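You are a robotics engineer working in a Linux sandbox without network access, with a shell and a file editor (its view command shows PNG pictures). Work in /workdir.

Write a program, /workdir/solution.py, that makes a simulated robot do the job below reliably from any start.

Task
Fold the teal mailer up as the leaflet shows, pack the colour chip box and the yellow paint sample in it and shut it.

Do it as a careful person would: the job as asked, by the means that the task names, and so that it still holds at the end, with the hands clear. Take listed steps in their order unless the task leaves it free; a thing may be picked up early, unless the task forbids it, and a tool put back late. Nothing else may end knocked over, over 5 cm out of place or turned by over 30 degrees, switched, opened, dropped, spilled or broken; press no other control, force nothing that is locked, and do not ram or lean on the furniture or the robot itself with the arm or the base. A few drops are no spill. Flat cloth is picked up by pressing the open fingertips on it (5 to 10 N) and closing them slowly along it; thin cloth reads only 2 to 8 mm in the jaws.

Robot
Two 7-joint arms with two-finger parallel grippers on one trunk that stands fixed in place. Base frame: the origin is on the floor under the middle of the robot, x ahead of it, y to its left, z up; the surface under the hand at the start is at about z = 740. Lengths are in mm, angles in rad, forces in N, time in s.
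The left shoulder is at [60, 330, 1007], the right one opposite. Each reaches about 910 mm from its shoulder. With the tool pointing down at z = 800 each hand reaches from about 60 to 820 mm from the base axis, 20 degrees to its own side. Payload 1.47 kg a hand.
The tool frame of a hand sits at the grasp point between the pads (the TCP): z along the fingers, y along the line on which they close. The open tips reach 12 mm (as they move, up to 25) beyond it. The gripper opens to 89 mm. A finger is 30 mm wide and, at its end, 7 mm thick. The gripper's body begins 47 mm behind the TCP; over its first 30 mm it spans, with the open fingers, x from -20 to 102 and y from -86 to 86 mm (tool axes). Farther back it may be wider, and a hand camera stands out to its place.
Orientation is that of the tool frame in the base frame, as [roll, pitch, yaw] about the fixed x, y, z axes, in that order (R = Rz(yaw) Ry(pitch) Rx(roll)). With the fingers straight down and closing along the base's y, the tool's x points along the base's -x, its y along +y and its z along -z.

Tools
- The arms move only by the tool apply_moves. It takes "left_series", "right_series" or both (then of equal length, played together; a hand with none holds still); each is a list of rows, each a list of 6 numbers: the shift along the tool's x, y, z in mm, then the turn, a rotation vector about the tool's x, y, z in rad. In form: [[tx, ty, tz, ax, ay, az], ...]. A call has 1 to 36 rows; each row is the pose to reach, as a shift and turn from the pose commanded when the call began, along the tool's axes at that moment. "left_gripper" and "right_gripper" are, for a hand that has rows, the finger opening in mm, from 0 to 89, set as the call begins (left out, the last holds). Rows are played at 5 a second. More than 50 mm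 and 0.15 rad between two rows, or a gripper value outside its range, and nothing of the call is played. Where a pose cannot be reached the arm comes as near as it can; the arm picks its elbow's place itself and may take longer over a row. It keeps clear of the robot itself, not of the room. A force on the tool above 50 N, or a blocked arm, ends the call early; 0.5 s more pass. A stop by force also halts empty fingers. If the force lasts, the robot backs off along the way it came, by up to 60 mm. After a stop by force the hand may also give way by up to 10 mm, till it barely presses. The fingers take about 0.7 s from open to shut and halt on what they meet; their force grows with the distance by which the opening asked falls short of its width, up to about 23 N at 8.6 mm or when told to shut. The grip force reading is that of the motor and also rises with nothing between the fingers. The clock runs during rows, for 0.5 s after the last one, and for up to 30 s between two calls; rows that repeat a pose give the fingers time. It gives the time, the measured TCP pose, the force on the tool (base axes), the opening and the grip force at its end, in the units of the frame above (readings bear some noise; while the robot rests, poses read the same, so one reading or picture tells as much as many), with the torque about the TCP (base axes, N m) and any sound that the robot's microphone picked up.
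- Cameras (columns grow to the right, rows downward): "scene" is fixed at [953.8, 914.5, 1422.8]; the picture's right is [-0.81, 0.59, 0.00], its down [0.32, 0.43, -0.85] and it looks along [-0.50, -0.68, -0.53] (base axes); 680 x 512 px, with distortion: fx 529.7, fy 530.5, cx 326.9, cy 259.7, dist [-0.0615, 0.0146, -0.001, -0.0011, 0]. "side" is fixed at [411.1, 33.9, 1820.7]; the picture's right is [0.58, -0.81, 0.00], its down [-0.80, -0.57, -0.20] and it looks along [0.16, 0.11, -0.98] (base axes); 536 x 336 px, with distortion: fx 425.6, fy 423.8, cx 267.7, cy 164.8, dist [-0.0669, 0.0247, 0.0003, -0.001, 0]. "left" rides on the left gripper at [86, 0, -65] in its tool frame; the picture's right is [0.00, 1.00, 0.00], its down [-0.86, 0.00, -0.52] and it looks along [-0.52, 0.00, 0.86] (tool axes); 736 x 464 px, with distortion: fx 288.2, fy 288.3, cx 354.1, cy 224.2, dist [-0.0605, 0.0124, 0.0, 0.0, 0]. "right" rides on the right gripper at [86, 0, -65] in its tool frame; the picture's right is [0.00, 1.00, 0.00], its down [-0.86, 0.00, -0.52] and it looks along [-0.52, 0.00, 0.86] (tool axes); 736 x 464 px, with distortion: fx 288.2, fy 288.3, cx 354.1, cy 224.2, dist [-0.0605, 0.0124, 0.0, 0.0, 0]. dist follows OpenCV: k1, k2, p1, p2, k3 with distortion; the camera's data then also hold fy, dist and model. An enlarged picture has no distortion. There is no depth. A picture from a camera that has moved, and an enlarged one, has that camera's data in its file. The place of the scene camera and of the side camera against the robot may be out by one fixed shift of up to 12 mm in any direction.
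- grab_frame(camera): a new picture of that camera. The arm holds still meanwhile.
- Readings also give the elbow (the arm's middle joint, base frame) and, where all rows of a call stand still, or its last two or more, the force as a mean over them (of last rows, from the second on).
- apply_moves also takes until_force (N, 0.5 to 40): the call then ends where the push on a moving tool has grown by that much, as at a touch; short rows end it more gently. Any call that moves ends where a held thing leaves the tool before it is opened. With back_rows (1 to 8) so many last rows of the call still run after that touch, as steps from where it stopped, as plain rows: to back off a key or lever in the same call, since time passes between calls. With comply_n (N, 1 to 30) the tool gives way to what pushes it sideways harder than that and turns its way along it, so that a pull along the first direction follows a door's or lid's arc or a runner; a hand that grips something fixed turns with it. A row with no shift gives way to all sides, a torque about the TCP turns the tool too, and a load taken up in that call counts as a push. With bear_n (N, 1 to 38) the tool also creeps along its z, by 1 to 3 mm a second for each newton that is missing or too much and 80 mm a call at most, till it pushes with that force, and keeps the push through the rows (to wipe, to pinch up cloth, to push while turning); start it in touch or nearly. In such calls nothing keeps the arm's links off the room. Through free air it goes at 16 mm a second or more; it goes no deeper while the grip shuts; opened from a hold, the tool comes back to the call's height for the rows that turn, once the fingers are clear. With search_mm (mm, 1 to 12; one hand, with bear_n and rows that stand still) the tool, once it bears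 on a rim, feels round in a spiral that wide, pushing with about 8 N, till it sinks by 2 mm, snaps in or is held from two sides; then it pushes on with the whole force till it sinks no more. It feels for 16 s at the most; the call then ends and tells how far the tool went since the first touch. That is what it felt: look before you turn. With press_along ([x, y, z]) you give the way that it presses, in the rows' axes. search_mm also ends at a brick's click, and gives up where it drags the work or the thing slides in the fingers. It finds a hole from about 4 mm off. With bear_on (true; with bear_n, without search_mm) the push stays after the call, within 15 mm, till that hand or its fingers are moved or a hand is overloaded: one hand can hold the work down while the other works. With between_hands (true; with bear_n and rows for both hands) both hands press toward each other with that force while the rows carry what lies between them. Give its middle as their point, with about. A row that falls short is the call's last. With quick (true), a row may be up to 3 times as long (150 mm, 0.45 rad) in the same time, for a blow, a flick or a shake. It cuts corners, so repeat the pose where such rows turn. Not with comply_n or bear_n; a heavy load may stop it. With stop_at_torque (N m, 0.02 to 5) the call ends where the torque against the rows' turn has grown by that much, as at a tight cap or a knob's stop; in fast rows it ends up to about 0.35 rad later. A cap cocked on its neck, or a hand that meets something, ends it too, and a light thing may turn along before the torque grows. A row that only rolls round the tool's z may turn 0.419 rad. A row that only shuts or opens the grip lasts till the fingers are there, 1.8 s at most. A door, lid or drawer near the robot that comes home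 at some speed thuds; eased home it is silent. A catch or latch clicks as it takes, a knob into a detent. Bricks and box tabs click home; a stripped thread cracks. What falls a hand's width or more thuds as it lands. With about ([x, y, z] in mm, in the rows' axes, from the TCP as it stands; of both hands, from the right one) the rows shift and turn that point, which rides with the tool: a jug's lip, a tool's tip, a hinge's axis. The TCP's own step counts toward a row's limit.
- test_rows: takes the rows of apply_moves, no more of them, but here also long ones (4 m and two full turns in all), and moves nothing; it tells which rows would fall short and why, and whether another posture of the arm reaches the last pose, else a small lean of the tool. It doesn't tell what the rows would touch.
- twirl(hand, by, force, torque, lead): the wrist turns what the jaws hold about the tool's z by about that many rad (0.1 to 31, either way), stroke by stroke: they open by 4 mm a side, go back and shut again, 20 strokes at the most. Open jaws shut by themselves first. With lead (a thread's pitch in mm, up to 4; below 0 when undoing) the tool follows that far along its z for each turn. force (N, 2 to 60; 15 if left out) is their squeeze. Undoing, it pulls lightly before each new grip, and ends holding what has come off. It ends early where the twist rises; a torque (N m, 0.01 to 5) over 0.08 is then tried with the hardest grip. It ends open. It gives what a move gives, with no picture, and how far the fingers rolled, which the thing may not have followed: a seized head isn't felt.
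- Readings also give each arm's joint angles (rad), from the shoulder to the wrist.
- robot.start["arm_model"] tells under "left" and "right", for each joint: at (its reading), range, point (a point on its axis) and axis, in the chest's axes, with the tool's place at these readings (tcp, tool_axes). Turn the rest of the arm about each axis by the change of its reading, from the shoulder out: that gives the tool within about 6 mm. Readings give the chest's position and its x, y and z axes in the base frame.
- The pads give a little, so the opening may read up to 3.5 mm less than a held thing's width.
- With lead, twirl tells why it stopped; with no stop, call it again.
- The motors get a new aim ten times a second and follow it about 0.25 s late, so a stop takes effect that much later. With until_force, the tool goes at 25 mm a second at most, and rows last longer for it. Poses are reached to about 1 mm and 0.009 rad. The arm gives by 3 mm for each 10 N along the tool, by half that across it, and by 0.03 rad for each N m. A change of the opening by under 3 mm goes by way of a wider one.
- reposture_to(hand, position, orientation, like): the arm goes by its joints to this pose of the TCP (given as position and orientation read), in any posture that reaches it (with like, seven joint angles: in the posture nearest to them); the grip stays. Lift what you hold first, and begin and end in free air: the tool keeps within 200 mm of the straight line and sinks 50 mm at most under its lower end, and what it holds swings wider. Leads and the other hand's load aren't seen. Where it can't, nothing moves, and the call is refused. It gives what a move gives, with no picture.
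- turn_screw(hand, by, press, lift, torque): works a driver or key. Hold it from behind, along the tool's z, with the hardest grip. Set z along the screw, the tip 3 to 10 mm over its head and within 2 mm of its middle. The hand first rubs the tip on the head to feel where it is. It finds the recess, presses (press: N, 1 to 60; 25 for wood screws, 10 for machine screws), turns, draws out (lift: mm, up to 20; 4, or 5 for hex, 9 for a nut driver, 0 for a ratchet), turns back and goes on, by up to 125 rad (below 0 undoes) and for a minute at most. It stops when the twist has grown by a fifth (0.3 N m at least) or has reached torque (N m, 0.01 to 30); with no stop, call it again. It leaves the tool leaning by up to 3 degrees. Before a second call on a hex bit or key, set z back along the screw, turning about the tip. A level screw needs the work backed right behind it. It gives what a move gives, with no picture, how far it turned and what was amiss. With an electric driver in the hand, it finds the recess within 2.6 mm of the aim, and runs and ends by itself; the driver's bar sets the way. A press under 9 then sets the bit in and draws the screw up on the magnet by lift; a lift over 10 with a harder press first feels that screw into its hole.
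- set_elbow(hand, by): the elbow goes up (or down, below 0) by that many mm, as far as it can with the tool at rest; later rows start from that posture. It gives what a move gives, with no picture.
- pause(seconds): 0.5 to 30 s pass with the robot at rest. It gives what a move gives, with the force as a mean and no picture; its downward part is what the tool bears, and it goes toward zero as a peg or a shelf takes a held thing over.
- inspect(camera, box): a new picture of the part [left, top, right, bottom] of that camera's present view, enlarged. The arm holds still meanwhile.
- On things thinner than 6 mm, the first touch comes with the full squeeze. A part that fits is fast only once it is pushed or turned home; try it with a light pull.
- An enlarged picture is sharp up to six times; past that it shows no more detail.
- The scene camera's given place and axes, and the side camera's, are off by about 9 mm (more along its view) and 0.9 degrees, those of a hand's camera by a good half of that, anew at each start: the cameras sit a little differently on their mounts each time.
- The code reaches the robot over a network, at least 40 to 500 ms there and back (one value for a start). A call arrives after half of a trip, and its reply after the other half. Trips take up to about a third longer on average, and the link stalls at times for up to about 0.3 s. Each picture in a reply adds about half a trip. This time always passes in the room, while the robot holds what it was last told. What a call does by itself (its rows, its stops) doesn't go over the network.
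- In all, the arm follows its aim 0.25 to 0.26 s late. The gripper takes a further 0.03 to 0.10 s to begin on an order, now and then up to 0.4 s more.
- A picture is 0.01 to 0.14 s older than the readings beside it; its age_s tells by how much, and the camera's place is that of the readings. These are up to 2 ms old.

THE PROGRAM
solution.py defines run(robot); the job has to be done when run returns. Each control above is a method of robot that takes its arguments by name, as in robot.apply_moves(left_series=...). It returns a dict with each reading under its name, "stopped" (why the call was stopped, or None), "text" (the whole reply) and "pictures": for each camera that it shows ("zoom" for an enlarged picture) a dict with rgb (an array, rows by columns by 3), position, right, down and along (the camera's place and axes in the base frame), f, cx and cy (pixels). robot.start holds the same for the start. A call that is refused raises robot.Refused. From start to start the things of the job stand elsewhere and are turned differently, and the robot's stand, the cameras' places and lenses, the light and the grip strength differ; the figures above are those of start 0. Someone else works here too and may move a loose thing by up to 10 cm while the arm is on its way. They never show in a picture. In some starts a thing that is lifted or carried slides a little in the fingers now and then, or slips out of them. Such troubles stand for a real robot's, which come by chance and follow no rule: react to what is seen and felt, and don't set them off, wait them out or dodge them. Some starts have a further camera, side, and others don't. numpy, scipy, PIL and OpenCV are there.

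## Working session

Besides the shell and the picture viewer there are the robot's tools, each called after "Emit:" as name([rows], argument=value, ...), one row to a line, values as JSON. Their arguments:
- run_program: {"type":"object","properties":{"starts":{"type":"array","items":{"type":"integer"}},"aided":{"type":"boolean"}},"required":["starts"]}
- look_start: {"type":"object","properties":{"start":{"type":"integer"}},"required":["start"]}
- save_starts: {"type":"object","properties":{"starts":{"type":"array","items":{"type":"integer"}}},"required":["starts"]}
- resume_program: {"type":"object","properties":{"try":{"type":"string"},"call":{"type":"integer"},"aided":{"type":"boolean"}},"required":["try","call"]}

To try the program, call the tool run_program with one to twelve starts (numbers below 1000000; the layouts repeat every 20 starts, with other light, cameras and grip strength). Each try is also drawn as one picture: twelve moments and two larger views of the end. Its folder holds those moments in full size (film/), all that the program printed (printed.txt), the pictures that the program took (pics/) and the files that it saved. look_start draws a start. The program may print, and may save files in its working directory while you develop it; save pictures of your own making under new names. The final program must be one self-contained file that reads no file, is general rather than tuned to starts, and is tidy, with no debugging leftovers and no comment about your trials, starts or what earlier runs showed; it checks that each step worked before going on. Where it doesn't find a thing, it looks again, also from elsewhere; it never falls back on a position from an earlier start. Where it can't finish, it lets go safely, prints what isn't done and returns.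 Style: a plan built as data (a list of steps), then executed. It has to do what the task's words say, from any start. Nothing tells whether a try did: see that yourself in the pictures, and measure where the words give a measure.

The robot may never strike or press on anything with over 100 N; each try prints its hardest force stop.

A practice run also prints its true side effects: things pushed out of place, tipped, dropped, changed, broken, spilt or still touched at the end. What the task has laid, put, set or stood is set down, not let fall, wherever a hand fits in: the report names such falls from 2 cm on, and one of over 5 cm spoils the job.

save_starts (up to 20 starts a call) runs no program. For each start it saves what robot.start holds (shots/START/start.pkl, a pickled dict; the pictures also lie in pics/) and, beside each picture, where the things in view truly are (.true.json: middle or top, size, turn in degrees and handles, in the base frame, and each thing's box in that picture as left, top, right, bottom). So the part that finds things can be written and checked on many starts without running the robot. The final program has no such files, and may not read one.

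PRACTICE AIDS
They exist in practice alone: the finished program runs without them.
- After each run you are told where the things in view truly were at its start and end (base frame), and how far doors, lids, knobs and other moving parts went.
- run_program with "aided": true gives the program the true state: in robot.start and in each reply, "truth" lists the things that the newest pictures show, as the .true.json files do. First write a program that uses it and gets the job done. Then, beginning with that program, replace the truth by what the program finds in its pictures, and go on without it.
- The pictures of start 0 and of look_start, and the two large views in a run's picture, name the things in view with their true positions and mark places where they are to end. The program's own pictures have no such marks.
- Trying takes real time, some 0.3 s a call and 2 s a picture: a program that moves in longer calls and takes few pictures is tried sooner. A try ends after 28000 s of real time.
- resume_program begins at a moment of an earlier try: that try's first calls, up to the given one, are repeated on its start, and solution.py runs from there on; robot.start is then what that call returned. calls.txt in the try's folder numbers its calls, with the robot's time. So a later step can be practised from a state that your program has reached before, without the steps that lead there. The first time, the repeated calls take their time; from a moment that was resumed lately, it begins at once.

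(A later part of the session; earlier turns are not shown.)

Emit:
run_program(starts=[160,161,163,165,167,168,169,170,171,173,178,179], aided=true)

```text
start 160: the program ran to its end; ended at 763 s after 424 calls; force stops 0; side effects: none; picture: runs/069_start160/film.png
truly, at the start (base frame, mm): teal mailer middle [560.0, 73.0, 741.0], turned -122.0 degrees; colour chip box middle [566.0, -156.0, 748.0], turned 50.0 degrees; teal mailer inside top [563.0, 71.0, 743.0], turned -122.0 degrees; yellow paint sample middle [574.0, 381.0, 750.0], turned 100.0 degrees; teal mailer left front ear middle [547.0, 202.0, 741.0], turned to -0.0 degrees (shut 90.0, open 0.0); teal mailer front wall middle [492.0, 116.0, 741.0], turned to 0.0 degrees (shut 90.0, open 0.0); teal mailer right inner wall middle [466.0, -78.0, 741.0], turned to -0.0 degrees (shut 90.0, open 0.0); teal mailer right wall top middle [483.0, -51.0, 741.0], turned to -0.0 degrees (shut 90.0, open 0.0); teal mailer right front ear middle [438.0, 28.0, 741.0], turned to -0.0 degrees (shut 90.0, open 0.0); teal mailer left outer wall middle [620.0, 169.0, 741.0], turned to -0.0 degrees (shut 90.0, open 0.0); teal mailer right outer wall middle [500.0, -23.0, 741.0], turned to -0.0 degrees (shut 90.0, open 0.0); teal mailer left wall top middle [637.0, 197.0, 741.0], turned to -0.0 degrees (shut 90.0, open 0.0); teal mailer left inner wall middle [654.0, 224.0, 741.0], turned to -0.0 degrees (shut 90.0, open 0.0); teal mailer right back ear middle [573.0, -56.0, 741.0], turned to 0.0 degrees (shut 90.0, open 0.0); teal mailer left back ear middle [682.0, 118.0, 741.0], turned to 0.0 degrees (shut 90.0, open 0.0); teal mailer back wall middle [629.0, 30.0, 741.0], turned to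 -0.0 degrees (shut 90.0, open 0.0)
truly, at the end (base frame, mm): teal mailer middle [524.0, 39.0, 741.0], turned 89.0 degrees; teal mailer left wall top middle [523.0, -41.0, 800.0], turned to 93.0 degrees (shut 90.0, open 0.0); teal mailer right wall top middle [526.0, 119.0, 800.0], turned to 92.4 degrees (shut 90.0, open 0.0); teal mailer left outer wall middle [523.0, -44.0, 771.0], turned to 89.5 degrees (shut 90.0, open 0.0); teal mailer right outer wall middle [526.0, 123.0, 771.0], turned to 89.5 degrees (shut 90.0, open 0.0); teal mailer left lid wing middle [522.0, -33.0, 777.0], turned to 89.0 degrees (shut 90.0, open 0.0); teal mailer left inner wall middle [523.0, -37.0, 771.0], turned to 86.3 degrees (shut 90.0, open 0.0); teal mailer right lid wing middle [525.0, 111.0, 777.0], turned to 90.1 degrees (shut 90.0, open 0.0); teal mailer right inner wall middle [526.0, 115.0, 772.0], turned to 86.9 degrees (shut 90.0, open 0.0); teal mailer lid middle [524.0, 39.0, 798.0], turned to 91.4 degrees (shut 90.0, open 0.0); teal mailer front wall middle [576.0, 38.0, 771.0], turned to 89.1 degrees (shut 90.0, open 0.0); teal mailer tuck flap middle [573.0, 38.0, 770.0], turned to 88.2 degrees (shut 90.0, open 0.0); teal mailer back wall middle [473.0, 40.0, 771.0], turned to 91.3 degrees (shut 90.0, open 0.0); mailer leaflet middle [931.0, 67.0, 873.0], turned -88.0 degrees
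truly, parts that move: teal mailer left front ear turns from 90 (shut) to 0 (open) degrees: -0 at the start, -15.8 to 162.9 on the way, 89.4 at the end; teal mailer front wall turns from 90 (shut) to 0 (open) degrees: 0 at the start, 0 to 144 on the way, 89.1 at the end; teal mailer right inner wall turns from 90 (shut) to 0 (open) degrees: -0 at the start, -0 to 108.5 on the way, 86.9 at the end; teal mailer right wall top turns from 90 (shut) to 0 (open) degrees: -0 at the start, -0 to 97.4 on the way, 92.4 at the end; teal mailer right front ear turns from 90 (shut) to 0 (open) degrees: -0 at the start, -15.8 to 162.9 on the way, 89.4 at the end; teal mailer left outer wall turns from 90 (shut) to 0 (open) degrees: -0 at the start, -0.6 to 90.4 on the way, 89.5 at the end; teal mailer right outer wall turns from 90 (shut) to 0 (open) degrees: -0 at the start, -0 to 90.4 on the way, 89.5 at the end; teal mailer left wall top turns from 90 (shut) to 0 (open) degrees: -0 at the start, -0.9 to 97.9 on the way, 93 at the end
Trying to move the goods out of the way: it slipped out of the fingers.
The mailer is folded, packed and shut.

start 161: the program ran to its end; ended at 856 s after 429 calls; force stops 0; side effects: none; picture: runs/069_start161/film.png
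truly, at the start (base frame, mm): teal mailer middle [686.0, -34.0, 741.0], turned 69.0 degrees; colour chip box middle [507.0, -158.0, 748.0], turned 83.0 degrees; teal mailer inside top [682.0, -33.0, 743.0], turned 69.0 degrees; yellow paint sample middle [689.0, 262.0, 750.0], turned -130.0 degrees; teal mailer left lid wing middle [502.0, -64.0, 741.0], turned to 0.0 degrees (shut 90.0, open 0.0); teal mailer left back ear middle [575.0, -102.0, 741.0], turned to 0.0 degrees (shut 90.0, open 0.0); teal mailer left inner wall middle [622.0, -200.0, 741.0], turned to -0.0 degrees (shut 90.0, open 0.0); teal mailer left wall top middle [634.0, -171.0, 741.0], turned to -0.0 degrees (shut 90.0, open 0.0); teal mailer left outer wall middle [646.0, -140.0, 741.0], turned to -0.0 degrees (shut 90.0, open 0.0); teal mailer lid middle [536.0, 23.0, 741.0], turned to -0.0 degrees (shut 90.0, open 0.0); teal mailer tuck flap middle [465.0, 50.0, 741.0], turned to -0.0 degrees (shut 90.0, open 0.0); teal mailer back wall middle [610.0, -5.0, 741.0], turned to -0.0 degrees (shut 90.0, open 0.0); teal mailer left front ear middle [724.0, -158.0, 741.0], turned to -0.0 degrees (shut 90.0, open 0.0)
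truly, at the end (base frame, mm): teal mailer middle [532.0, 38.0, 741.0], turned 91.0 degrees; teal mailer left wall top middle [534.0, -42.0, 800.0], turned to 91.2 degrees (shut 90.0, open 0.0); teal mailer right wall top middle [531.0, 118.0, 801.0], turned to 90.1 degrees (shut 90.0, open 0.0); teal mailer left outer wall middle [534.0, -45.0, 771.0], turned to 89.5 degrees (shut 90.0, open 0.0); teal mailer right outer wall middle [531.0, 122.0, 771.0], turned to 89.5 degrees (shut 90.0, open 0.0); teal mailer left lid wing middle [533.0, -34.0, 777.0], turned to 89.0 degrees (shut 90.0, open 0.0); teal mailer left inner wall middle [534.0, -38.0, 772.0], turned to 88.1 degrees (shut 90.0, open 0.0); teal mailer right inner wall middle [531.0, 115.0, 772.0], turned to 89.2 degrees (shut 90.0, open 0.0); teal mailer right lid wing middle [530.0, 110.0, 777.0], turned to 90.6 degrees (shut 90.0, open 0.0); teal mailer lid middle [532.0, 38.0, 798.0], turned to 91.4 degrees (shut 90.0, open 0.0); teal mailer front wall middle [584.0, 39.0, 771.0], turned to 89.1 degrees (shut 90.0, open 0.0); teal mailer tuck flap middle [581.0, 39.0, 770.0], turned to 88.2 degrees (shut 90.0, open 0.0); teal mailer back wall middle [482.0, 37.0, 771.0], turned to 91.3 degrees (shut 90.0, open 0.0)
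truly, parts that move: teal mailer left lid wing turns from 90 (shut) to 0 (open) degrees: 0 at the start, 0 to 171 on the way, 89 at the end; teal mailer left back ear turns from 90 (shut) to 0 (open) degrees: 0 at the start, -41.2 to 161.3 on the way, 89.5 at the end; teal mailer left inner wall turns from 90 (shut) to 0 (open) degrees: -0 at the start, -0 to 109.8 on the way, 88.1 at the end; teal mailer left wall top turns from 90 (shut) to 0 (open) degrees: -0 at the start, -0.9 to 98.2 on the way, 91.2 at the end; teal mailer left outer wall turns from 90 (shut) to 0 (open) degrees: -0 at the start, -0.1 to 90.4 on the way, 89.5 at the end; teal mailer lid turns from 90 (shut) to 0 (open) degrees: -0 at the start, -32.3 to 91.4 on the way, 91.4 at the end; teal mailer tuck flap turns from 90 (shut) to 0 (open) degrees: -0 at the start, -0.7 to 111.6 on the way, 88.2 at the end; teal mailer back wall turns from 90 (shut) to 0 (open) degrees: -0 at the start, -0.1 to 152.8 on the way, 91.3 at the end
Trying to move the goods out of the way: the yellow paint sample is not square between the fingers.
The mailer is folded, packed and shut.

start 163: the program ran to its end; ended at 710 s after 419 calls; force stops 0; side effects: none; picture: runs/069_start163/film.png
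truly, at the start (base frame, mm): teal mailer middle [657.0, 97.0, 741.0], turned 67.0 degrees; colour chip box middle [489.0, -320.0, 748.0], turned -144.0 degrees; teal mailer inside top [653.0, 98.0, 743.0], turned 67.0 degrees; yellow paint sample middle [530.0, 342.0, 750.0], turned -61.0 degrees; teal mailer right lid wing middle [546.0, 246.0, 741.0], turned to 0.0 degrees (shut 90.0, open 0.0); teal mailer tuck flap middle [440.0, 189.0, 741.0], turned to -0.0 degrees (shut 90.0, open 0.0); teal mailer left inner wall middle [588.0, -67.0, 741.0], turned to -0.0 degrees (shut 90.0, open 0.0); teal mailer lid middle [509.0, 159.0, 741.0], turned to -0.0 degrees (shut 90.0, open 0.0); teal mailer left wall top middle [600.0, -38.0, 741.0], turned to -0.0 degrees (shut 90.0, open 0.0); teal mailer left back ear middle [544.0, 34.0, 741.0], turned to 0.0 degrees (shut 90.0, open 0.0); teal mailer right back ear middle [624.0, 222.0, 741.0], turned to 0.0 degrees (shut 90.0, open 0.0); teal mailer left lid wing middle [473.0, 73.0, 741.0], turned to 0.0 degrees (shut 90.0, open 0.0); teal mailer left outer wall middle [613.0, -7.0, 741.0], turned to -0.0 degrees (shut 90.0, open 0.0); teal mailer back wall middle [582.0, 128.0, 741.0], turned to -0.0 degrees (shut 90.0, open 0.0); teal mailer left front ear middle [690.0, -29.0, 741.0], turned to -0.0 degrees (shut 90.0, open 0.0); teal mailer right outer wall middle [701.0, 201.0, 741.0], turned to -0.0 degrees (shut 90.0, open 0.0)
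truly, at the end (base frame, mm): teal mailer middle [523.0, 41.0, 741.0], turned 90.0 degrees; teal mailer left wall top middle [523.0, -40.0, 800.0], turned to 92.5 degrees (shut 90.0, open 0.0); teal mailer right wall top middle [523.0, 121.0, 801.0], turned to 89.6 degrees (shut 90.0, open 0.0); teal mailer left outer wall middle [523.0, -43.0, 771.0], turned to 89.5 degrees (shut 90.0, open 0.0); teal mailer right outer wall middle [523.0, 124.0, 771.0], turned to 89.5 degrees (shut 90.0, open 0.0); teal mailer left lid wing middle [522.0, -32.0, 777.0], turned to 89.0 degrees (shut 90.0, open 0.0); teal mailer left inner wall middle [523.0, -36.0, 772.0], turned to 86.8 degrees (shut 90.0, open 0.0); teal mailer right lid wing middle [521.0, 113.0, 777.0], turned to 89.1 degrees (shut 90.0, open 0.0); teal mailer right inner wall middle [523.0, 117.0, 772.0], turned to 89.7 degrees (shut 90.0, open 0.0); teal mailer lid middle [523.0, 41.0, 798.0], turned to 91.3 degrees (shut 90.0, open 0.0); teal mailer front wall middle [575.0, 41.0, 771.0], turned to 89.1 degrees (shut 90.0, open 0.0); teal mailer tuck flap middle [572.0, 41.0, 770.0], turned to 88.2 degrees (shut 90.0, open 0.0); teal mailer back wall middle [472.0, 40.0, 771.0], turned to 91.3 degrees (shut 90.0, open 0.0); mailer leaflet middle [943.0, 51.0, 873.0], turned -75.0 degrees
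truly, parts that move: teal mailer right lid wing turns from 90 (shut) to 0 (open) degrees: 0 at the start, 0 to 171.3 on the way, 89.1 at the end; teal mailer tuck flap turns from 90 (shut) to 0 (open) degrees: -0 at the start, -0.6 to 112.8 on the way, 88.2 at the end; teal mailer left inner wall turns from 90 (shut) to 0 (open) degrees: -0 at the start, -0 to 104.6 on the way, 86.8 at the end; teal mailer lid turns from 90 (shut) to 0 (open) degrees: -0 at the start, -30.7 to 91.4 on the way, 91.3 at the end; teal mailer left wall top turns from 90 (shut) to 0 (open) degrees: -0 at the start, -0.9 to 96.6 on the way, 92.5 at the end; teal mailer left back ear turns from 90 (shut) to 0 (open) degrees: 0 at the start, -36.5 to 154.1 on the way, 89.5 at the end; teal mailer right back ear turns from 90 (shut) to 0 (open) degrees: 0 at the start, -36.5 to 160.8 on the way, 89.5 at the end; teal mailer left lid wing turns from 90 (shut) to 0 (open) degrees: 0 at the start, 0 to 168.1 on the way, 89 at the end
Trying to move the goods out of the way: it slipped out of the fingers.
The mailer is folded, packed and shut.

start 165: the program ran to its end; ended at 715 s after 386 calls; force stops 0; side effects: none; picture: runs/069_start165/film.png
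truly, at the start (base frame, mm): teal mailer middle [506.0, -40.0, 741.0], turned -51.0 degrees; colour chip box middle [577.0, -394.0, 748.0], turned 68.0 degrees; teal mailer inside top [509.0, -37.0, 743.0], turned -51.0 degrees; yellow paint sample middle [510.0, 267.0, 750.0], turned 108.0 degrees; teal mailer right inner wall middle [617.0, -178.0, 741.0], turned to -0.0 degrees (shut 90.0, open 0.0); teal mailer right front ear middle [508.0, -169.0, 741.0], turned to -0.0 degrees (shut 90.0, open 0.0); teal mailer right wall top middle [597.0, -153.0, 741.0], turned to -0.0 degrees (shut 90.0, open 0.0); teal mailer right outer wall middle [577.0, -128.0, 741.0], turned to -0.0 degrees (shut 90.0, open 0.0); teal mailer right back ear middle [632.0, -70.0, 741.0], turned to 0.0 degrees (shut 90.0, open 0.0); teal mailer front wall middle [443.0, -90.0, 741.0], turned to 0.0 degrees (shut 90.0, open 0.0); teal mailer left inner wall middle [394.0, 99.0, 741.0], turned to -0.0 degrees (shut 90.0, open 0.0); teal mailer left wall top middle [414.0, 74.0, 741.0], turned to -0.0 degrees (shut 90.0, open 0.0); teal mailer left outer wall middle [435.0, 48.0, 741.0], turned to -0.0 degrees (shut 90.0, open 0.0); teal mailer left front ear middle [380.0, -10.0, 741.0], turned to -0.0 degrees (shut 90.0, open 0.0); teal mailer left back ear middle [504.0, 90.0, 741.0], turned to 0.0 degrees (shut 90.0, open 0.0); teal mailer back wall middle [569.0, 11.0, 741.0], turned to -0.0 degrees (shut 90.0, open 0.0)
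truly, at the end (base frame, mm): teal mailer middle [529.0, 37.0, 741.0], turned 85.0 degrees; teal mailer left wall top middle [522.0, -43.0, 801.0], turned to 89.3 degrees (shut 90.0, open 0.0); teal mailer right wall top middle [536.0, 117.0, 801.0], turned to 90.3 degrees (shut 90.0, open 0.0); teal mailer left outer wall middle [522.0, -46.0, 771.0], turned to 89.5 degrees (shut 90.0, open 0.0); teal mailer right outer wall middle [537.0, 120.0, 771.0], turned to 89.5 degrees (shut 90.0, open 0.0); teal mailer left inner wall middle [522.0, -39.0, 772.0], turned to 90.0 degrees (shut 90.0, open 0.0); teal mailer left lid wing middle [522.0, -34.0, 777.0], turned to 91.1 degrees (shut 90.0, open 0.0); teal mailer right lid wing middle [535.0, 109.0, 777.0], turned to 89.0 degrees (shut 90.0, open 0.0); teal mailer right inner wall middle [536.0, 113.0, 772.0], turned to 89.0 degrees (shut 90.0, open 0.0); teal mailer lid middle [529.0, 37.0, 798.0], turned to 91.4 degrees (shut 90.0, open 0.0); teal mailer front wall middle [581.0, 33.0, 771.0], turned to 89.1 degrees (shut 90.0, open 0.0); teal mailer tuck flap middle [578.0, 33.0, 770.0], turned to 88.2 degrees (shut 90.0, open 0.0); teal mailer back wall middle [479.0, 42.0, 771.0], turned to 91.3 degrees (shut 90.0, open 0.0); mailer leaflet middle [881.0, -46.0, 873.0], turned -76.0 degrees
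truly, parts that move: teal mailer right inner wall turns from 90 (shut) to 0 (open) degrees: -0 at the start, -0 to 104.5 on the way, 89 at the end; teal mailer right front ear turns from 90 (shut) to 0 (open) degrees: -0 at the start, -14.6 to 164 on the way, 89.4 at the end; teal mailer right wall top turns from 90 (shut) to 0 (open) degrees: -0 at the start, -0 to 94.2 on the way, 90.3 at the end; teal mailer right outer wall turns from 90 (shut) to 0 (open) degrees: -0 at the start, -0 to 90.4 on the way, 89.5 at the end; teal mailer right back ear turns from 90 (shut) to 0 (open) degrees: 0 at the start, -37.1 to 159.1 on the way, 89.5 at the end; teal mailer front wall turns from 90 (shut) to 0 (open) degrees: 0 at the start, 0 to 143.5 on the way, 89.1 at the end; teal mailer left inner wall turns from 90 (shut) to 0 (open) degrees: -0 at the start, -0 to 105.7 on the way, 90 at the end; teal mailer left wall top turns from 90 (shut) to 0 (open) degrees: -0 at the start, -0.9 to 97.1 on the way, 89.3 at the end
The mailer is folded, packed and shut.

start 167: the program ran to its end; ended at 810 s after 387 calls; force stops 0; side effects: none; picture: runs/069_start167/film.png
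truly, at the start (base frame, mm): teal mailer middle [592.0, 101.0, 741.0], turned -172.0 degrees; colour chip box middle [547.0, -385.0, 748.0], turned 72.0 degrees; teal mailer inside top [593.0, 97.0, 743.0], turned -172.0 degrees; yellow paint sample middle [476.0, 315.0, 750.0], turned 146.0 degrees; teal mailer right lid wing middle [523.0, -71.0, 741.0], turned to 0.0 degrees (shut 90.0, open 0.0); teal mailer right front ear middle [479.0, 165.0, 741.0], turned to -0.0 degrees (shut 90.0, open 0.0); teal mailer right back ear middle [502.0, 8.0, 741.0], turned to 0.0 degrees (shut 90.0, open 0.0); teal mailer tuck flap middle [626.0, -132.0, 741.0], turned to -0.0 degrees (shut 90.0, open 0.0); teal mailer front wall middle [580.0, 181.0, 741.0], turned to 0.0 degrees (shut 90.0, open 0.0); teal mailer lid middle [615.0, -57.0, 741.0], turned to -0.0 degrees (shut 90.0, open 0.0); teal mailer right outer wall middle [480.0, 85.0, 741.0], turned to -0.0 degrees (shut 90.0, open 0.0); teal mailer right wall top middle [448.0, 80.0, 741.0], turned to -0.0 degrees (shut 90.0, open 0.0); teal mailer right inner wall middle [416.0, 75.0, 741.0], turned to -0.0 degrees (shut 90.0, open 0.0); teal mailer back wall middle [604.0, 21.0, 741.0], turned to -0.0 degrees (shut 90.0, open 0.0); teal mailer left front ear middle [682.0, 195.0, 741.0], turned to -0.0 degrees (shut 90.0, open 0.0); teal mailer left lid wing middle [708.0, -44.0, 741.0], turned to 0.0 degrees (shut 90.0, open 0.0)
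truly, at the end (base frame, mm): teal mailer middle [532.0, 41.0, 741.0], turned 89.0 degrees; teal mailer right wall top middle [533.0, 121.0, 800.0], turned to 92.7 degrees (shut 90.0, open 0.0); teal mailer left wall top middle [531.0, -39.0, 800.0], turned to 92.3 degrees (shut 90.0, open 0.0); teal mailer right outer wall middle [533.0, 125.0, 771.0], turned to 89.5 degrees (shut 90.0, open 0.0); teal mailer left outer wall middle [531.0, -42.0, 771.0], turned to 89.5 degrees (shut 90.0, open 0.0); teal mailer right lid wing middle [532.0, 113.0, 777.0], turned to 89.9 degrees (shut 90.0, open 0.0); teal mailer right inner wall middle [533.0, 118.0, 772.0], turned to 86.6 degrees (shut 90.0, open 0.0); teal mailer left lid wing middle [530.0, -31.0, 777.0], turned to 89.4 degrees (shut 90.0, open 0.0); teal mailer left inner wall middle [531.0, -35.0, 772.0], turned to 87.0 degrees (shut 90.0, open 0.0); teal mailer lid middle [532.0, 41.0, 798.0], turned to 91.3 degrees (shut 90.0, open 0.0); teal mailer front wall middle [584.0, 41.0, 771.0], turned to 89.1 degrees (shut 90.0, open 0.0); teal mailer tuck flap middle [581.0, 41.0, 770.0], turned to 88.2 degrees (shut 90.0, open 0.0); teal mailer back wall middle [481.0, 42.0, 771.0], turned to 91.3 degrees (shut 90.0, open 0.0); mailer leaflet middle [923.0, 0.0, 873.0], turned -102.0 degrees
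truly, parts that move: teal mailer right lid wing turns from 90 (shut) to 0 (open) degrees: 0 at the start, 0 to 170.6 on the way, 89.9 at the end; teal mailer right front ear turns from 90 (shut) to 0 (open) degrees: -0 at the start, -17.1 to 165.1 on the way, 89.4 at the end; teal mailer right back ear turns from 90 (shut) to 0 (open) degrees: 0 at the start, -38.3 to 161.2 on the way, 89.5 at the end; teal mailer tuck flap turns from 90 (shut) to 0 (open) degrees: -0 at the start, -0.3 to 114.3 on the way, 88.2 at the end; teal mailer front wall turns from 90 (shut) to 0 (open) degrees: 0 at the start, 0 to 144.6 on the way, 89.1 at the end; teal mailer lid turns from 90 (shut) to 0 (open) degrees: -0 at the start, -33.1 to 91.4 on the way, 91.3 at the end; teal mailer right outer wall turns from 90 (shut) to 0 (open) degrees: -0 at the start, -0 to 90.4 on the way, 89.5 at the end; teal mailer right wall top turns from 90 (shut) to 0 (open) degrees: -0 at the start, -0 to 97.9 on the way, 92.7 at the end
The mailer is folded, packed and shut.

start 168: the program ran to its end; ended at 778 s after 378 calls; force stops 0; side effects: none; picture: runs/069_start168/film.png
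truly, at the start (base frame, mm): teal mailer middle [506.0, 145.0, 741.0], turned -39.0 degrees; colour chip box middle [638.0, -181.0, 748.0], turned -128.0 degrees; teal mailer inside top [509.0, 148.0, 743.0], turned -39.0 degrees; yellow paint sample middle [486.0, 456.0, 750.0], turned -142.0 degrees; teal mailer left back ear middle [477.0, 271.0, 741.0], turned to 0.0 degrees (shut 90.0, open 0.0); teal mailer left inner wall middle [368.0, 256.0, 741.0], turned to -0.0 degrees (shut 90.0, open 0.0); teal mailer left lid wing middle [534.0, 329.0, 741.0], turned to 0.0 degrees (shut 90.0, open 0.0); teal mailer left wall top middle [393.0, 236.0, 741.0], turned to -0.0 degrees (shut 90.0, open 0.0); teal mailer left outer wall middle [418.0, 216.0, 741.0], turned to -0.0 degrees (shut 90.0, open 0.0); teal mailer right front ear middle [536.0, 19.0, 741.0], turned to -0.0 degrees (shut 90.0, open 0.0); teal mailer back wall middle [557.0, 208.0, 741.0], turned to -0.0 degrees (shut 90.0, open 0.0); teal mailer right wall top middle [620.0, 53.0, 741.0], turned to -0.0 degrees (shut 90.0, open 0.0); teal mailer right inner wall middle [645.0, 33.0, 741.0], turned to -0.0 degrees (shut 90.0, open 0.0); teal mailer right outer wall middle [595.0, 74.0, 741.0], turned to -0.0 degrees (shut 90.0, open 0.0); teal mailer lid middle [607.0, 270.0, 741.0], turned to -0.0 degrees (shut 90.0, open 0.0); teal mailer front wall middle [456.0, 82.0, 741.0], turned to 0.0 degrees (shut 90.0, open 0.0)
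truly, at the end (base frame, mm): teal mailer middle [531.0, 39.0, 741.0], turned 91.0 degrees; teal mailer left wall top middle [533.0, -41.0, 800.0], turned to 92.1 degrees (shut 90.0, open 0.0); teal mailer right wall top middle [530.0, 119.0, 801.0], turned to 89.1 degrees (shut 90.0, open 0.0); teal mailer left outer wall middle [533.0, -45.0, 771.0], turned to 89.5 degrees (shut 90.0, open 0.0); teal mailer left inner wall middle [533.0, -37.0, 772.0], turned to 87.2 degrees (shut 90.0, open 0.0); teal mailer left lid wing middle [532.0, -32.0, 777.0], turned to 92.1 degrees (shut 90.0, open 0.0); teal mailer right outer wall middle [530.0, 122.0, 771.0], turned to 89.5 degrees (shut 90.0, open 0.0); teal mailer right inner wall middle [530.0, 115.0, 772.0], turned to 90.2 degrees (shut 90.0, open 0.0); teal mailer right lid wing middle [529.0, 110.0, 777.0], turned to 92.1 degrees (shut 90.0, open 0.0); teal mailer lid middle [531.0, 39.0, 798.0], turned to 91.3 degrees (shut 90.0, open 0.0); teal mailer front wall middle [583.0, 40.0, 771.0], turned to 89.1 degrees (shut 90.0, open 0.0); teal mailer tuck flap middle [580.0, 40.0, 770.0], turned to 88.2 degrees (shut 90.0, open 0.0); teal mailer back wall middle [481.0, 38.0, 771.0], turned to 91.3 degrees (shut 90.0, open 0.0); mailer leaflet middle [853.0, 25.0, 873.0], turned -90.0 degrees
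truly, parts that move: teal mailer left back ear turns from 90 (shut) to 0 (open) degrees: 0 at the start, -38.3 to 158.6 on the way, 89.5 at the end; teal mailer left inner wall turns from 90 (shut) to 0 (open) degrees: -0 at the start, -0 to 107.8 on the way, 87.2 at the end; teal mailer left lid wing turns from 90 (shut) to 0 (open) degrees: 0 at the start, 0 to 169.9 on the way, 92.1 at the end; teal mailer left wall top turns from 90 (shut) to 0 (open) degrees: -0 at the start, -0.9 to 97.4 on the way, 92.1 at the end; teal mailer left outer wall turns from 90 (shut) to 0 (open) degrees: -0 at the start, -0 to 90.4 on the way, 89.5 at the end; teal mailer right front ear turns from 90 (shut) to 0 (open) degrees: -0 at the start, -16.3 to 164.6 on the way, 89.4 at the end; teal mailer back wall turns from 90 (shut) to 0 (open) degrees: -0 at the start, -0 to 152 on the way, 91.3 at the end; teal mailer right wall top turns from 90 (shut) to 0 (open) degrees: -0 at the start, -0 to 95.3 on the way, 89.1 at the end
The mailer is folded, packed and shut.

start 169: the program ran to its end; ended at 705 s after 400 calls; force stops 0; side effects: none; picture: runs/069_start169/film.png
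truly, at the start (base frame, mm): teal mailer middle [504.0, 56.0, 741.0], turned -100.0 degrees; colour chip box middle [534.0, -185.0, 748.0], turned -107.0 degrees; teal mailer inside top [508.0, 55.0, 743.0], turned -100.0 degrees; yellow paint sample middle [611.0, 310.0, 750.0], turned 91.0 degrees; teal mailer left front ear middle [444.0, 171.0, 741.0], turned to -0.0 degrees (shut 90.0, open 0.0); teal mailer right inner wall middle [472.0, -119.0, 741.0], turned to -0.0 degrees (shut 90.0, open 0.0); teal mailer left inner wall middle [536.0, 231.0, 741.0], turned to -0.0 degrees (shut 90.0, open 0.0); teal mailer left wall top middle [531.0, 200.0, 741.0], turned to -0.0 degrees (shut 90.0, open 0.0); teal mailer right wall top middle [478.0, -87.0, 741.0], turned to -0.0 degrees (shut 90.0, open 0.0); teal mailer left outer wall middle [525.0, 167.0, 741.0], turned to -0.0 degrees (shut 90.0, open 0.0); teal mailer right outer wall middle [484.0, -55.0, 741.0], turned to -0.0 degrees (shut 90.0, open 0.0); teal mailer right front ear middle [407.0, -30.0, 741.0], turned to -0.0 degrees (shut 90.0, open 0.0); teal mailer front wall middle [425.0, 71.0, 741.0], turned to 0.0 degrees (shut 90.0, open 0.0); teal mailer right back ear middle [564.0, -59.0, 741.0], turned to 0.0 degrees (shut 90.0, open 0.0); teal mailer left back ear middle [601.0, 143.0, 741.0], turned to 0.0 degrees (shut 90.0, open 0.0); teal mailer right lid wing middle [645.0, -65.0, 741.0], turned to 0.0 degrees (shut 90.0, open 0.0)
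truly, at the end (base frame, mm): teal mailer middle [529.0, 34.0, 741.0], turned 90.0 degrees; teal mailer left wall top middle [528.0, -46.0, 801.0], turned to 87.9 degrees (shut 90.0, open 0.0); teal mailer right wall top middle [529.0, 114.0, 801.0], turned to 88.5 degrees (shut 90.0, open 0.0); teal mailer left outer wall middle [528.0, -50.0, 771.0], turned to 89.5 degrees (shut 90.0, open 0.0); teal mailer left lid wing middle [527.0, -39.0, 777.0], turned to 89.0 degrees (shut 90.0, open 0.0); teal mailer left inner wall middle [528.0, -43.0, 772.0], turned to 91.4 degrees (shut 90.0, open 0.0); teal mailer right outer wall middle [529.0, 117.0, 771.0], turned to 89.5 degrees (shut 90.0, open 0.0); teal mailer right inner wall middle [529.0, 110.0, 772.0], turned to 90.8 degrees (shut 90.0, open 0.0); teal mailer right lid wing middle [528.0, 106.0, 777.0], turned to 89.5 degrees (shut 90.0, open 0.0); teal mailer lid middle [529.0, 34.0, 798.0], turned to 91.4 degrees (shut 90.0, open 0.0); teal mailer front wall middle [581.0, 34.0, 771.0], turned to 89.1 degrees (shut 90.0, open 0.0); teal mailer tuck flap middle [578.0, 34.0, 770.0], turned to 88.2 degrees (shut 90.0, open 0.0); teal mailer back wall middle [478.0, 34.0, 771.0], turned to 91.3 degrees (shut 90.0, open 0.0); mailer leaflet middle [912.0, 53.0, 873.0], turned -85.0 degrees
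truly, parts that move: teal mailer left front ear turns from 90 (shut) to 0 (open) degrees: -0 at the start, -16 to 162.4 on the way, 89.4 at the end; teal mailer right inner wall turns from 90 (shut) to 0 (open) degrees: -0 at the start, -0 to 109.4 on the way, 90.8 at the end; teal mailer left inner wall turns from 90 (shut) to 0 (open) degrees: -0 at the start, -0 to 108.4 on the way, 91.4 at the end; teal mailer left wall top turns from 90 (shut) to 0 (open) degrees: -0 at the start, -0.9 to 93.8 on the way, 87.9 at the end; teal mailer right wall top turns from 90 (shut) to 0 (open) degrees: -0 at the start, -0 to 90.9 on the way, 88.5 at the end; teal mailer left outer wall turns from 90 (shut) to 0 (open) degrees: -0 at the start, -0.8 to 90.4 on the way, 89.5 at the end; teal mailer right outer wall turns from 90 (shut) to 0 (open) degrees: -0 at the start, -0 to 90.4 on the way, 89.5 at the end; teal mailer right front ear turns from 90 (shut) to 0 (open) degrees: -0 at the start, -16 to 165.7 on the way, 89.4 at the end
The mailer is folded, packed and shut.

start 170: the program ran to its end; ended at 677 s after 380 calls; force stops 0; side effects: none; picture: runs/069_start170/film.png
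truly, at the start (base frame, mm): teal mailer middle [576.0, 161.0, 741.0], turned 129.0 degrees; colour chip box middle [472.0, -129.0, 748.0], turned -125.0 degrees; teal mailer inside top [573.0, 159.0, 743.0], turned 129.0 degrees; yellow paint sample middle [401.0, 401.0, 750.0], turned 20.0 degrees; teal mailer left lid wing middle [511.0, -13.0, 741.0], turned to 0.0 degrees (shut 90.0, open 0.0); teal mailer right inner wall middle [464.0, 299.0, 741.0], turned to -0.0 degrees (shut 90.0, open 0.0); teal mailer right wall top middle [484.0, 274.0, 741.0], turned to -0.0 degrees (shut 90.0, open 0.0); teal mailer left back ear middle [579.0, 32.0, 741.0], turned to 0.0 degrees (shut 90.0, open 0.0); teal mailer right outer wall middle [505.0, 249.0, 741.0], turned to -0.0 degrees (shut 90.0, open 0.0); teal mailer right back ear middle [450.0, 190.0, 741.0], turned to 0.0 degrees (shut 90.0, open 0.0); teal mailer tuck flap middle [393.0, 12.0, 741.0], turned to -0.0 degrees (shut 90.0, open 0.0); teal mailer lid middle [452.0, 60.0, 741.0], turned to -0.0 degrees (shut 90.0, open 0.0); teal mailer right front ear middle [573.0, 291.0, 741.0], turned to -0.0 degrees (shut 90.0, open 0.0); teal mailer left inner wall middle [688.0, 24.0, 741.0], turned to -0.0 degrees (shut 90.0, open 0.0); teal mailer left wall top middle [668.0, 48.0, 741.0], turned to -0.0 degrees (shut 90.0, open 0.0); teal mailer left outer wall middle [647.0, 74.0, 741.0], turned to -0.0 degrees (shut 90.0, open 0.0)
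truly, at the end (base frame, mm): teal mailer middle [534.0, 45.0, 741.0], turned 91.0 degrees; teal mailer right wall top middle [532.0, 126.0, 801.0], turned to 89.4 degrees (shut 90.0, open 0.0); teal mailer left wall top middle [535.0, -35.0, 801.0], turned to 89.6 degrees (shut 90.0, open 0.0); teal mailer right outer wall middle [532.0, 129.0, 771.0], turned to 89.5 degrees (shut 90.0, open 0.0); teal mailer right lid wing middle [531.0, 118.0, 777.0], turned to 89.0 degrees (shut 90.0, open 0.0); teal mailer right inner wall middle [532.0, 122.0, 772.0], turned to 89.9 degrees (shut 90.0, open 0.0); teal mailer left outer wall middle [536.0, -38.0, 771.0], turned to 89.5 degrees (shut 90.0, open 0.0); teal mailer left lid wing middle [534.0, -27.0, 777.0], turned to 89.0 degrees (shut 90.0, open 0.0); teal mailer left inner wall middle [535.0, -31.0, 772.0], turned to 89.7 degrees (shut 90.0, open 0.0); teal mailer lid middle [533.0, 45.0, 798.0], turned to 91.3 degrees (shut 90.0, open 0.0); teal mailer front wall middle [585.0, 47.0, 771.0], turned to 89.1 degrees (shut 90.0, open 0.0); teal mailer tuck flap middle [582.0, 47.0, 770.0], turned to 88.2 degrees (shut 90.0, open 0.0); teal mailer back wall middle [483.0, 44.0, 771.0], turned to 91.3 degrees (shut 90.0, open 0.0); mailer leaflet middle [856.0, 103.0, 873.0], turned -80.0 degrees
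truly, parts that move: teal mailer left lid wing turns from 90 (shut) to 0 (open) degrees: 0 at the start, 0 to 168.9 on the way, 89 at the end; teal mailer right inner wall turns from 90 (shut) to 0 (open) degrees: -0 at the start, -0 to 109.2 on the way, 89.9 at the end; teal mailer right wall top turns from 90 (shut) to 0 (open) degrees: -0 at the start, -0 to 92.4 on the way, 89.4 at the end; teal mailer left back ear turns from 90 (shut) to 0 (open) degrees: 0 at the start, -34.7 to 160.2 on the way, 89.5 at the end; teal mailer right outer wall turns from 90 (shut) to 0 (open) degrees: -0 at the start, -0 to 90.4 on the way, 89.5 at the end; teal mailer right back ear turns from 90 (shut) to 0 (open) degrees: 0 at the start, -34.7 to 159.5 on the way, 89.5 at the end; teal mailer tuck flap turns from 90 (shut) to 0 (open) degrees: -0 at the start, -0.1 to 114.2 on the way, 88.2 at the end; teal mailer lid turns from 90 (shut) to 0 (open) degrees: -0 at the start, -31.9 to 91.4 on the way, 91.3 at the end
The mailer is folded, packed and shut.

start 171: the program ran to its end; ended at 761 s after 388 calls; force stops 0; side effects: none; picture: runs/069_start171/film.png
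truly, at the start (base frame, mm): teal mailer middle [648.0, -73.0, 741.0], turned 144.0 degrees; colour chip box middle [758.0, -391.0, 748.0], turned -139.0 degrees; teal mailer inside top [646.0, -76.0, 743.0], turned 144.0 degrees; yellow paint sample middle [636.0, 243.0, 750.0], turned -141.0 degrees; teal mailer right inner wall middle [504.0, 31.0, 741.0], turned to -0.0 degrees (shut 90.0, open 0.0); teal mailer right wall top middle [530.0, 12.0, 741.0], turned to -0.0 degrees (shut 90.0, open 0.0); teal mailer right outer wall middle [556.0, -7.0, 741.0], turned to -0.0 degrees (shut 90.0, open 0.0); teal mailer right back ear middle [519.0, -78.0, 741.0], turned to 0.0 degrees (shut 90.0, open 0.0); teal mailer right front ear middle [611.0, 52.0, 741.0], turned to -0.0 degrees (shut 90.0, open 0.0); teal mailer right lid wing middle [479.0, -149.0, 741.0], turned to 0.0 degrees (shut 90.0, open 0.0); teal mailer back wall middle [601.0, -139.0, 741.0], turned to -0.0 degrees (shut 90.0, open 0.0)
truly, at the end (base frame, mm): teal mailer middle [536.0, 37.0, 741.0], turned 90.0 degrees; teal mailer left wall top middle [536.0, -43.0, 800.0], turned to 90.8 degrees (shut 90.0, open 0.0); teal mailer right wall top middle [536.0, 117.0, 801.0], turned to 90.0 degrees (shut 90.0, open 0.0); teal mailer left outer wall middle [536.0, -47.0, 771.0], turned to 89.5 degrees (shut 90.0, open 0.0); teal mailer left lid wing middle [535.0, -35.0, 777.0], turned to 89.0 degrees (shut 90.0, open 0.0); teal mailer left inner wall middle [536.0, -39.0, 772.0], turned to 88.5 degrees (shut 90.0, open 0.0); teal mailer right outer wall middle [536.0, 120.0, 771.0], turned to 89.5 degrees (shut 90.0, open 0.0); teal mailer right lid wing middle [535.0, 109.0, 777.0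], turned to 89.0 degrees (shut 90.0, open 0.0); teal mailer right inner wall middle [536.0, 113.0, 772.0], turned to 89.3 degrees (shut 90.0, open 0.0); teal mailer lid middle [536.0, 37.0, 798.0], turned to 91.4 degrees (shut 90.0, open 0.0); teal mailer front wall middle [588.0, 37.0, 771.0], turned to 89.1 degrees (shut 90.0, open 0.0); teal mailer tuck flap middle [585.0, 37.0, 770.0], turned to 88.2 degrees (shut 90.0, open 0.0); teal mailer back wall middle [485.0, 37.0, 771.0], turned to 91.3 degrees (shut 90.0, open 0.0); mailer leaflet middle [951.0, -37.0, 873.0], turned -83.0 degrees
truly, parts that move: teal mailer right inner wall turns from 90 (shut) to 0 (open) degrees: -0 at the start, -0 to 107 on the way, 89.3 at the end; teal mailer right wall top turns from 90 (shut) to 0 (open) degrees: -0 at the start, -0 to 97.3 on the way, 90 at the end; teal mailer right outer wall turns from 90 (shut) to 0 (open) degrees: -0 at the start, -0 to 90.4 on the way, 89.5 at the end; teal mailer right back ear turns from 90 (shut) to 0 (open) degrees: 0 at the start, -38.4 to 159.6 on the way, 89.5 at the end; teal mailer right front ear turns from 90 (shut) to 0 (open) degrees: -0 at the start, -14.4 to 162 on the way, 89.4 at the end; teal mailer right lid wing turns from 90 (shut) to 0 (open) degrees: 0 at the start, 0 to 170.2 on the way, 89 at the end; teal mailer back wall turns from 90 (shut) to 0 (open) degrees: -0 at the start, -0.1 to 152.1 on the way, 91.3 at the end; teal mailer front wall turns from 90 (shut) to 0 (open) degrees: 0 at the start, 0 to 143.5 on the way, 89.1 at the end
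The mailer is folded, packed and shut.

start 173: the program ran to its end; ended at 681 s after 392 calls; force stops 0; side effects: none; picture: runs/069_start173/film.png
truly, at the start (base frame, mm): teal mailer middle [468.0, 28.0, 741.0], turned -71.0 degrees; colour chip box middle [564.0, -233.0, 748.0], turned 162.0 degrees; teal mailer inside top [472.0, 29.0, 743.0], turned -71.0 degrees; yellow paint sample middle [507.0, 280.0, 750.0], turned 15.0 degrees; teal mailer right inner wall middle [527.0, -140.0, 741.0], turned to -0.0 degrees (shut 90.0, open 0.0); teal mailer right wall top middle [516.0, -110.0, 741.0], turned to -0.0 degrees (shut 90.0, open 0.0); teal mailer right front ear middle [427.0, -95.0, 741.0], turned to -0.0 degrees (shut 90.0, open 0.0); teal mailer right outer wall middle [506.0, -79.0, 741.0], turned to -0.0 degrees (shut 90.0, open 0.0); teal mailer left inner wall middle [410.0, 196.0, 741.0], turned to -0.0 degrees (shut 90.0, open 0.0); teal mailer left wall top middle [421.0, 166.0, 741.0], turned to -0.0 degrees (shut 90.0, open 0.0); teal mailer right back ear middle [577.0, -43.0, 741.0], turned to 0.0 degrees (shut 90.0, open 0.0); teal mailer left outer wall middle [431.0, 135.0, 741.0], turned to -0.0 degrees (shut 90.0, open 0.0); teal mailer left back ear middle [510.0, 151.0, 741.0], turned to 0.0 degrees (shut 90.0, open 0.0); teal mailer left lid wing middle [589.0, 169.0, 741.0], turned to 0.0 degrees (shut 90.0, open 0.0); teal mailer front wall middle [392.0, 1.0, 741.0], turned to 0.0 degrees (shut 90.0, open 0.0); teal mailer left front ear middle [360.0, 98.0, 741.0], turned to -0.0 degrees (shut 90.0, open 0.0)
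truly, at the end (base frame, mm): teal mailer middle [532.0, 38.0, 741.0], turned 92.0 degrees; teal mailer left wall top middle [535.0, -43.0, 800.0], turned to 90.7 degrees (shut 90.0, open 0.0); teal mailer right wall top middle [530.0, 118.0, 801.0], turned to 89.0 degrees (shut 90.0, open 0.0); teal mailer left outer wall middle [535.0, -46.0, 771.0], turned to 89.5 degrees (shut 90.0, open 0.0); teal mailer left lid wing middle [533.0, -35.0, 777.0], turned to 89.0 degrees (shut 90.0, open 0.0); teal mailer right outer wall middle [530.0, 121.0, 771.0], turned to 89.5 degrees (shut 90.0, open 0.0); teal mailer left inner wall middle [534.0, -39.0, 772.0], turned to 88.6 degrees (shut 90.0, open 0.0); teal mailer right lid wing middle [529.0, 110.0, 777.0], turned to 89.1 degrees (shut 90.0, open 0.0); teal mailer right inner wall middle [530.0, 114.0, 772.0], turned to 90.3 degrees (shut 90.0, open 0.0); teal mailer lid middle [532.0, 38.0, 798.0], turned to 91.3 degrees (shut 90.0, open 0.0); teal mailer front wall middle [584.0, 39.0, 771.0], turned to 89.1 degrees (shut 90.0, open 0.0); teal mailer tuck flap middle [581.0, 39.0, 770.0], turned to 88.2 degrees (shut 90.0, open 0.0); teal mailer back wall middle [482.0, 36.0, 771.0], turned to 91.3 degrees (shut 90.0, open 0.0); mailer leaflet middle [862.0, 110.0, 873.0], turned -89.0 degrees
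truly, parts that move: teal mailer right inner wall turns from 90 (shut) to 0 (open) degrees: -0 at the start, -0 to 108.9 on the way, 90.3 at the end; teal mailer right wall top turns from 90 (shut) to 0 (open) degrees: -0 at the start, -0 to 93.2 on the way, 89 at the end; teal mailer right front ear turns from 90 (shut) to 0 (open) degrees: -0 at the start, -15.9 to 162.9 on the way, 89.4 at the end; teal mailer right outer wall turns from 90 (shut) to 0 (open) degrees: -0 at the start, -0 to 90.4 on the way, 89.5 at the end; teal mailer left inner wall turns from 90 (shut) to 0 (open) degrees: -0 at the start, -0 to 108.3 on the way, 88.6 at the end; teal mailer left wall top turns from 90 (shut) to 0 (open) degrees: -0 at the start, -0.9 to 96.3 on the way, 90.7 at the end; teal mailer right back ear turns from 90 (shut) to 0 (open) degrees: 0 at the start, -36.6 to 160 on the way, 89.5 at the end; teal mailer left outer wall turns from 90 (shut) to 0 (open) degrees: -0 at the start, -0.4 to 90.4 on the way, 89.5 at the end
The mailer is folded, packed and shut.

start 178: the program ran to its end; ended at 778 s after 383 calls; force stops 0; side effects: none; picture: runs/069_start178/film.png
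truly, at the start (base frame, mm): teal mailer middle [608.0, -1.0, 741.0], turned 49.0 degrees; colour chip box middle [633.0, -284.0, 748.0], turned 77.0 degrees; teal mailer inside top [605.0, 2.0, 743.0], turned 49.0 degrees; yellow paint sample middle [592.0, 329.0, 750.0], turned 91.0 degrees; teal mailer tuck flap middle [430.0, 155.0, 741.0], turned to -0.0 degrees (shut 90.0, open 0.0); teal mailer right lid wing middle [549.0, 176.0, 741.0], turned to 0.0 degrees (shut 90.0, open 0.0); teal mailer lid middle [487.0, 105.0, 741.0], turned to -0.0 degrees (shut 90.0, open 0.0); teal mailer left front ear middle [600.0, -130.0, 741.0], turned to -0.0 degrees (shut 90.0, open 0.0); teal mailer right back ear middle [616.0, 129.0, 741.0], turned to 0.0 degrees (shut 90.0, open 0.0); teal mailer left inner wall middle [490.0, -134.0, 741.0], turned to -0.0 degrees (shut 90.0, open 0.0); teal mailer left wall top middle [511.0, -110.0, 741.0], turned to -0.0 degrees (shut 90.0, open 0.0); teal mailer back wall middle [547.0, 53.0, 741.0], turned to -0.0 degrees (shut 90.0, open 0.0); teal mailer left lid wing middle [425.0, 35.0, 741.0], turned to 0.0 degrees (shut 90.0, open 0.0); teal mailer left outer wall middle [533.0, -85.0, 741.0], turned to -0.0 degrees (shut 90.0, open 0.0); teal mailer front wall middle [668.0, -54.0, 741.0], turned to 0.0 degrees (shut 90.0, open 0.0); teal mailer right outer wall middle [682.0, 84.0, 741.0], turned to -0.0 degrees (shut 90.0, open 0.0)
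truly, at the end (base frame, mm): teal mailer middle [530.0, 39.0, 741.0], turned 94.0 degrees; teal mailer left wall top middle [535.0, -41.0, 800.0], turned to 91.2 degrees (shut 90.0, open 0.0); teal mailer right wall top middle [524.0, 119.0, 800.0], turned to 90.8 degrees (shut 90.0, open 0.0); teal mailer left outer wall middle [535.0, -44.0, 771.0], turned to 89.5 degrees (shut 90.0, open 0.0); teal mailer left lid wing middle [533.0, -33.0, 777.0], turned to 89.0 degrees (shut 90.0, open 0.0); teal mailer right outer wall middle [524.0, 122.0, 771.0], turned to 89.5 degrees (shut 90.0, open 0.0); teal mailer left inner wall middle [534.0, -37.0, 772.0], turned to 88.1 degrees (shut 90.0, open 0.0); teal mailer right inner wall middle [525.0, 115.0, 772.0], turned to 88.5 degrees (shut 90.0, open 0.0); teal mailer right lid wing middle [524.0, 111.0, 777.0], turned to 90.6 degrees (shut 90.0, open 0.0); teal mailer lid middle [529.0, 39.0, 798.0], turned to 91.3 degrees (shut 90.0, open 0.0); teal mailer front wall middle [581.0, 42.0, 771.0], turned to 89.1 degrees (shut 90.0, open 0.0); teal mailer tuck flap middle [578.0, 42.0, 770.0], turned to 88.2 degrees (shut 90.0, open 0.0); teal mailer back wall middle [479.0, 36.0, 771.0], turned to 91.3 degrees (shut 90.0, open 0.0); mailer leaflet middle [920.0, 27.0, 873.0], turned -81.0 degrees
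truly, parts that move: teal mailer tuck flap turns from 90 (shut) to 0 (open) degrees: -0 at the start, -0 to 114.8 on the way, 88.2 at the end; teal mailer right lid wing turns from 90 (shut) to 0 (open) degrees: 0 at the start, 0 to 172 on the way, 90.6 at the end; teal mailer lid turns from 90 (shut) to 0 (open) degrees: -0 at the start, -32 to 91.4 on the way, 91.3 at the end; teal mailer left front ear turns from 90 (shut) to 0 (open) degrees: -0 at the start, -14.4 to 162 on the way, 89.4 at the end; teal mailer right back ear turns from 90 (shut) to 0 (open) degrees: 0 at the start, -35.2 to 158.3 on the way, 89.5 at the end; teal mailer left inner wall turns from 90 (shut) to 0 (open) degrees: -0 at the start, -0 to 108.7 on the way, 88.1 at the end; teal mailer left wall top turns from 90 (shut) to 0 (open) degrees: -0 at the start, -0.9 to 97.5 on the way, 91.2 at the end; teal mailer back wall turns from 90 (shut) to 0 (open) degrees: -0 at the start, -0 to 151.2 on the way, 91.3 at the end
The mailer is folded, packed and shut.

start 179: the program ran to its end; ended at 787 s after 413 calls; force stops 0; side effects: none; picture: runs/069_start179/film.png
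truly, at the start (base frame, mm): teal mailer middle [656.0, 117.0, 741.0], turned 110.0 degrees; colour chip box middle [670.0, -185.0, 748.0], turned -95.0 degrees; teal mailer inside top [652.0, 115.0, 743.0], turned 110.0 degrees; yellow paint sample middle [666.0, 410.0, 750.0], turned -156.0 degrees; teal mailer right inner wall middle [594.0, 284.0, 741.0], turned to -0.0 degrees (shut 90.0, open 0.0); teal mailer right lid wing middle [473.0, 149.0, 741.0], turned to 0.0 degrees (shut 90.0, open 0.0); teal mailer right back ear middle [546.0, 185.0, 741.0], turned to 0.0 degrees (shut 90.0, open 0.0); teal mailer right wall top middle [605.0, 254.0, 741.0], turned to -0.0 degrees (shut 90.0, open 0.0); teal mailer right outer wall middle [617.0, 223.0, 741.0], turned to -0.0 degrees (shut 90.0, open 0.0); teal mailer lid middle [506.0, 61.0, 741.0], turned to -0.0 degrees (shut 90.0, open 0.0); teal mailer back wall middle [580.0, 89.0, 741.0], turned to -0.0 degrees (shut 90.0, open 0.0); teal mailer right front ear middle [695.0, 241.0, 741.0], turned to -0.0 degrees (shut 90.0, open 0.0); teal mailer tuck flap middle [435.0, 35.0, 741.0], turned to -0.0 degrees (shut 90.0, open 0.0); teal mailer front wall middle [732.0, 145.0, 741.0], turned to 0.0 degrees (shut 90.0, open 0.0); teal mailer left lid wing middle [538.0, -27.0, 741.0], turned to 0.0 degrees (shut 90.0, open 0.0); teal mailer left back ear middle [617.0, -7.0, 741.0], turned to 0.0 degrees (shut 90.0, open 0.0)
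truly, at the end (base frame, mm): teal mailer middle [533.0, 43.0, 741.0], turned 89.0 degrees; teal mailer right wall top middle [534.0, 123.0, 801.0], turned to 89.8 degrees (shut 90.0, open 0.0); teal mailer left wall top middle [531.0, -37.0, 801.0], turned to 89.3 degrees (shut 90.0, open 0.0); teal mailer right outer wall middle [535.0, 126.0, 771.0], turned to 89.5 degrees (shut 90.0, open 0.0); teal mailer right lid wing middle [533.0, 115.0, 777.0], turned to 90.4 degrees (shut 90.0, open 0.0); teal mailer left outer wall middle [531.0, -41.0, 771.0], turned to 89.5 degrees (shut 90.0, open 0.0); teal mailer right inner wall middle [534.0, 119.0, 772.0], turned to 89.5 degrees (shut 90.0, open 0.0); teal mailer left inner wall middle [531.0, -33.0, 772.0], turned to 90.0 degrees (shut 90.0, open 0.0); teal mailer left lid wing middle [530.0, -29.0, 777.0], turned to 90.5 degrees (shut 90.0, open 0.0); teal mailer lid middle [533.0, 43.0, 798.0], turned to 91.3 degrees (shut 90.0, open 0.0); teal mailer front wall middle [585.0, 42.0, 771.0], turned to 89.1 degrees (shut 90.0, open 0.0); teal mailer tuck flap middle [582.0, 42.0, 770.0], turned to 88.2 degrees (shut 90.0, open 0.0); teal mailer back wall middle [482.0, 44.0, 771.0], turned to 91.3 degrees (shut 90.0, open 0.0)
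truly, parts that move: teal mailer right inner wall turns from 90 (shut) to 0 (open) degrees: -0 at the start, -0 to 108.8 on the way, 89.5 at the end; teal mailer right lid wing turns from 90 (shut) to 0 (open) degrees: 0 at the start, 0 to 172 on the way, 90.4 at the end; teal mailer right back ear turns from 90 (shut) to 0 (open) degrees: 0 at the start, -39.3 to 160.9 on the way, 89.5 at the end; teal mailer right wall top turns from 90 (shut) to 0 (open) degrees: -0 at the start, -0 to 98.3 on the way, 89.8 at the end; teal mailer right outer wall turns from 90 (shut) to 0 (open) degrees: -0 at the start, -0 to 90.4 on the way, 89.5 at the end; teal mailer lid turns from 90 (shut) to 0 (open) degrees: -0 at the start, -33 to 91.4 on the way, 91.3 at the end; teal mailer back wall turns from 90 (shut) to 0 (open) degrees: -0 at the start, -0.1 to 152.4 on the way, 91.3 at the end; teal mailer right front ear turns from 90 (shut) to 0 (open) degrees: -0 at the start, -17.7 to 162 on the way, 89.4 at the end
Trying to pack the yellow paint sample: it slipped out of the fingers.
The mailer is folded, packed and shut.
```

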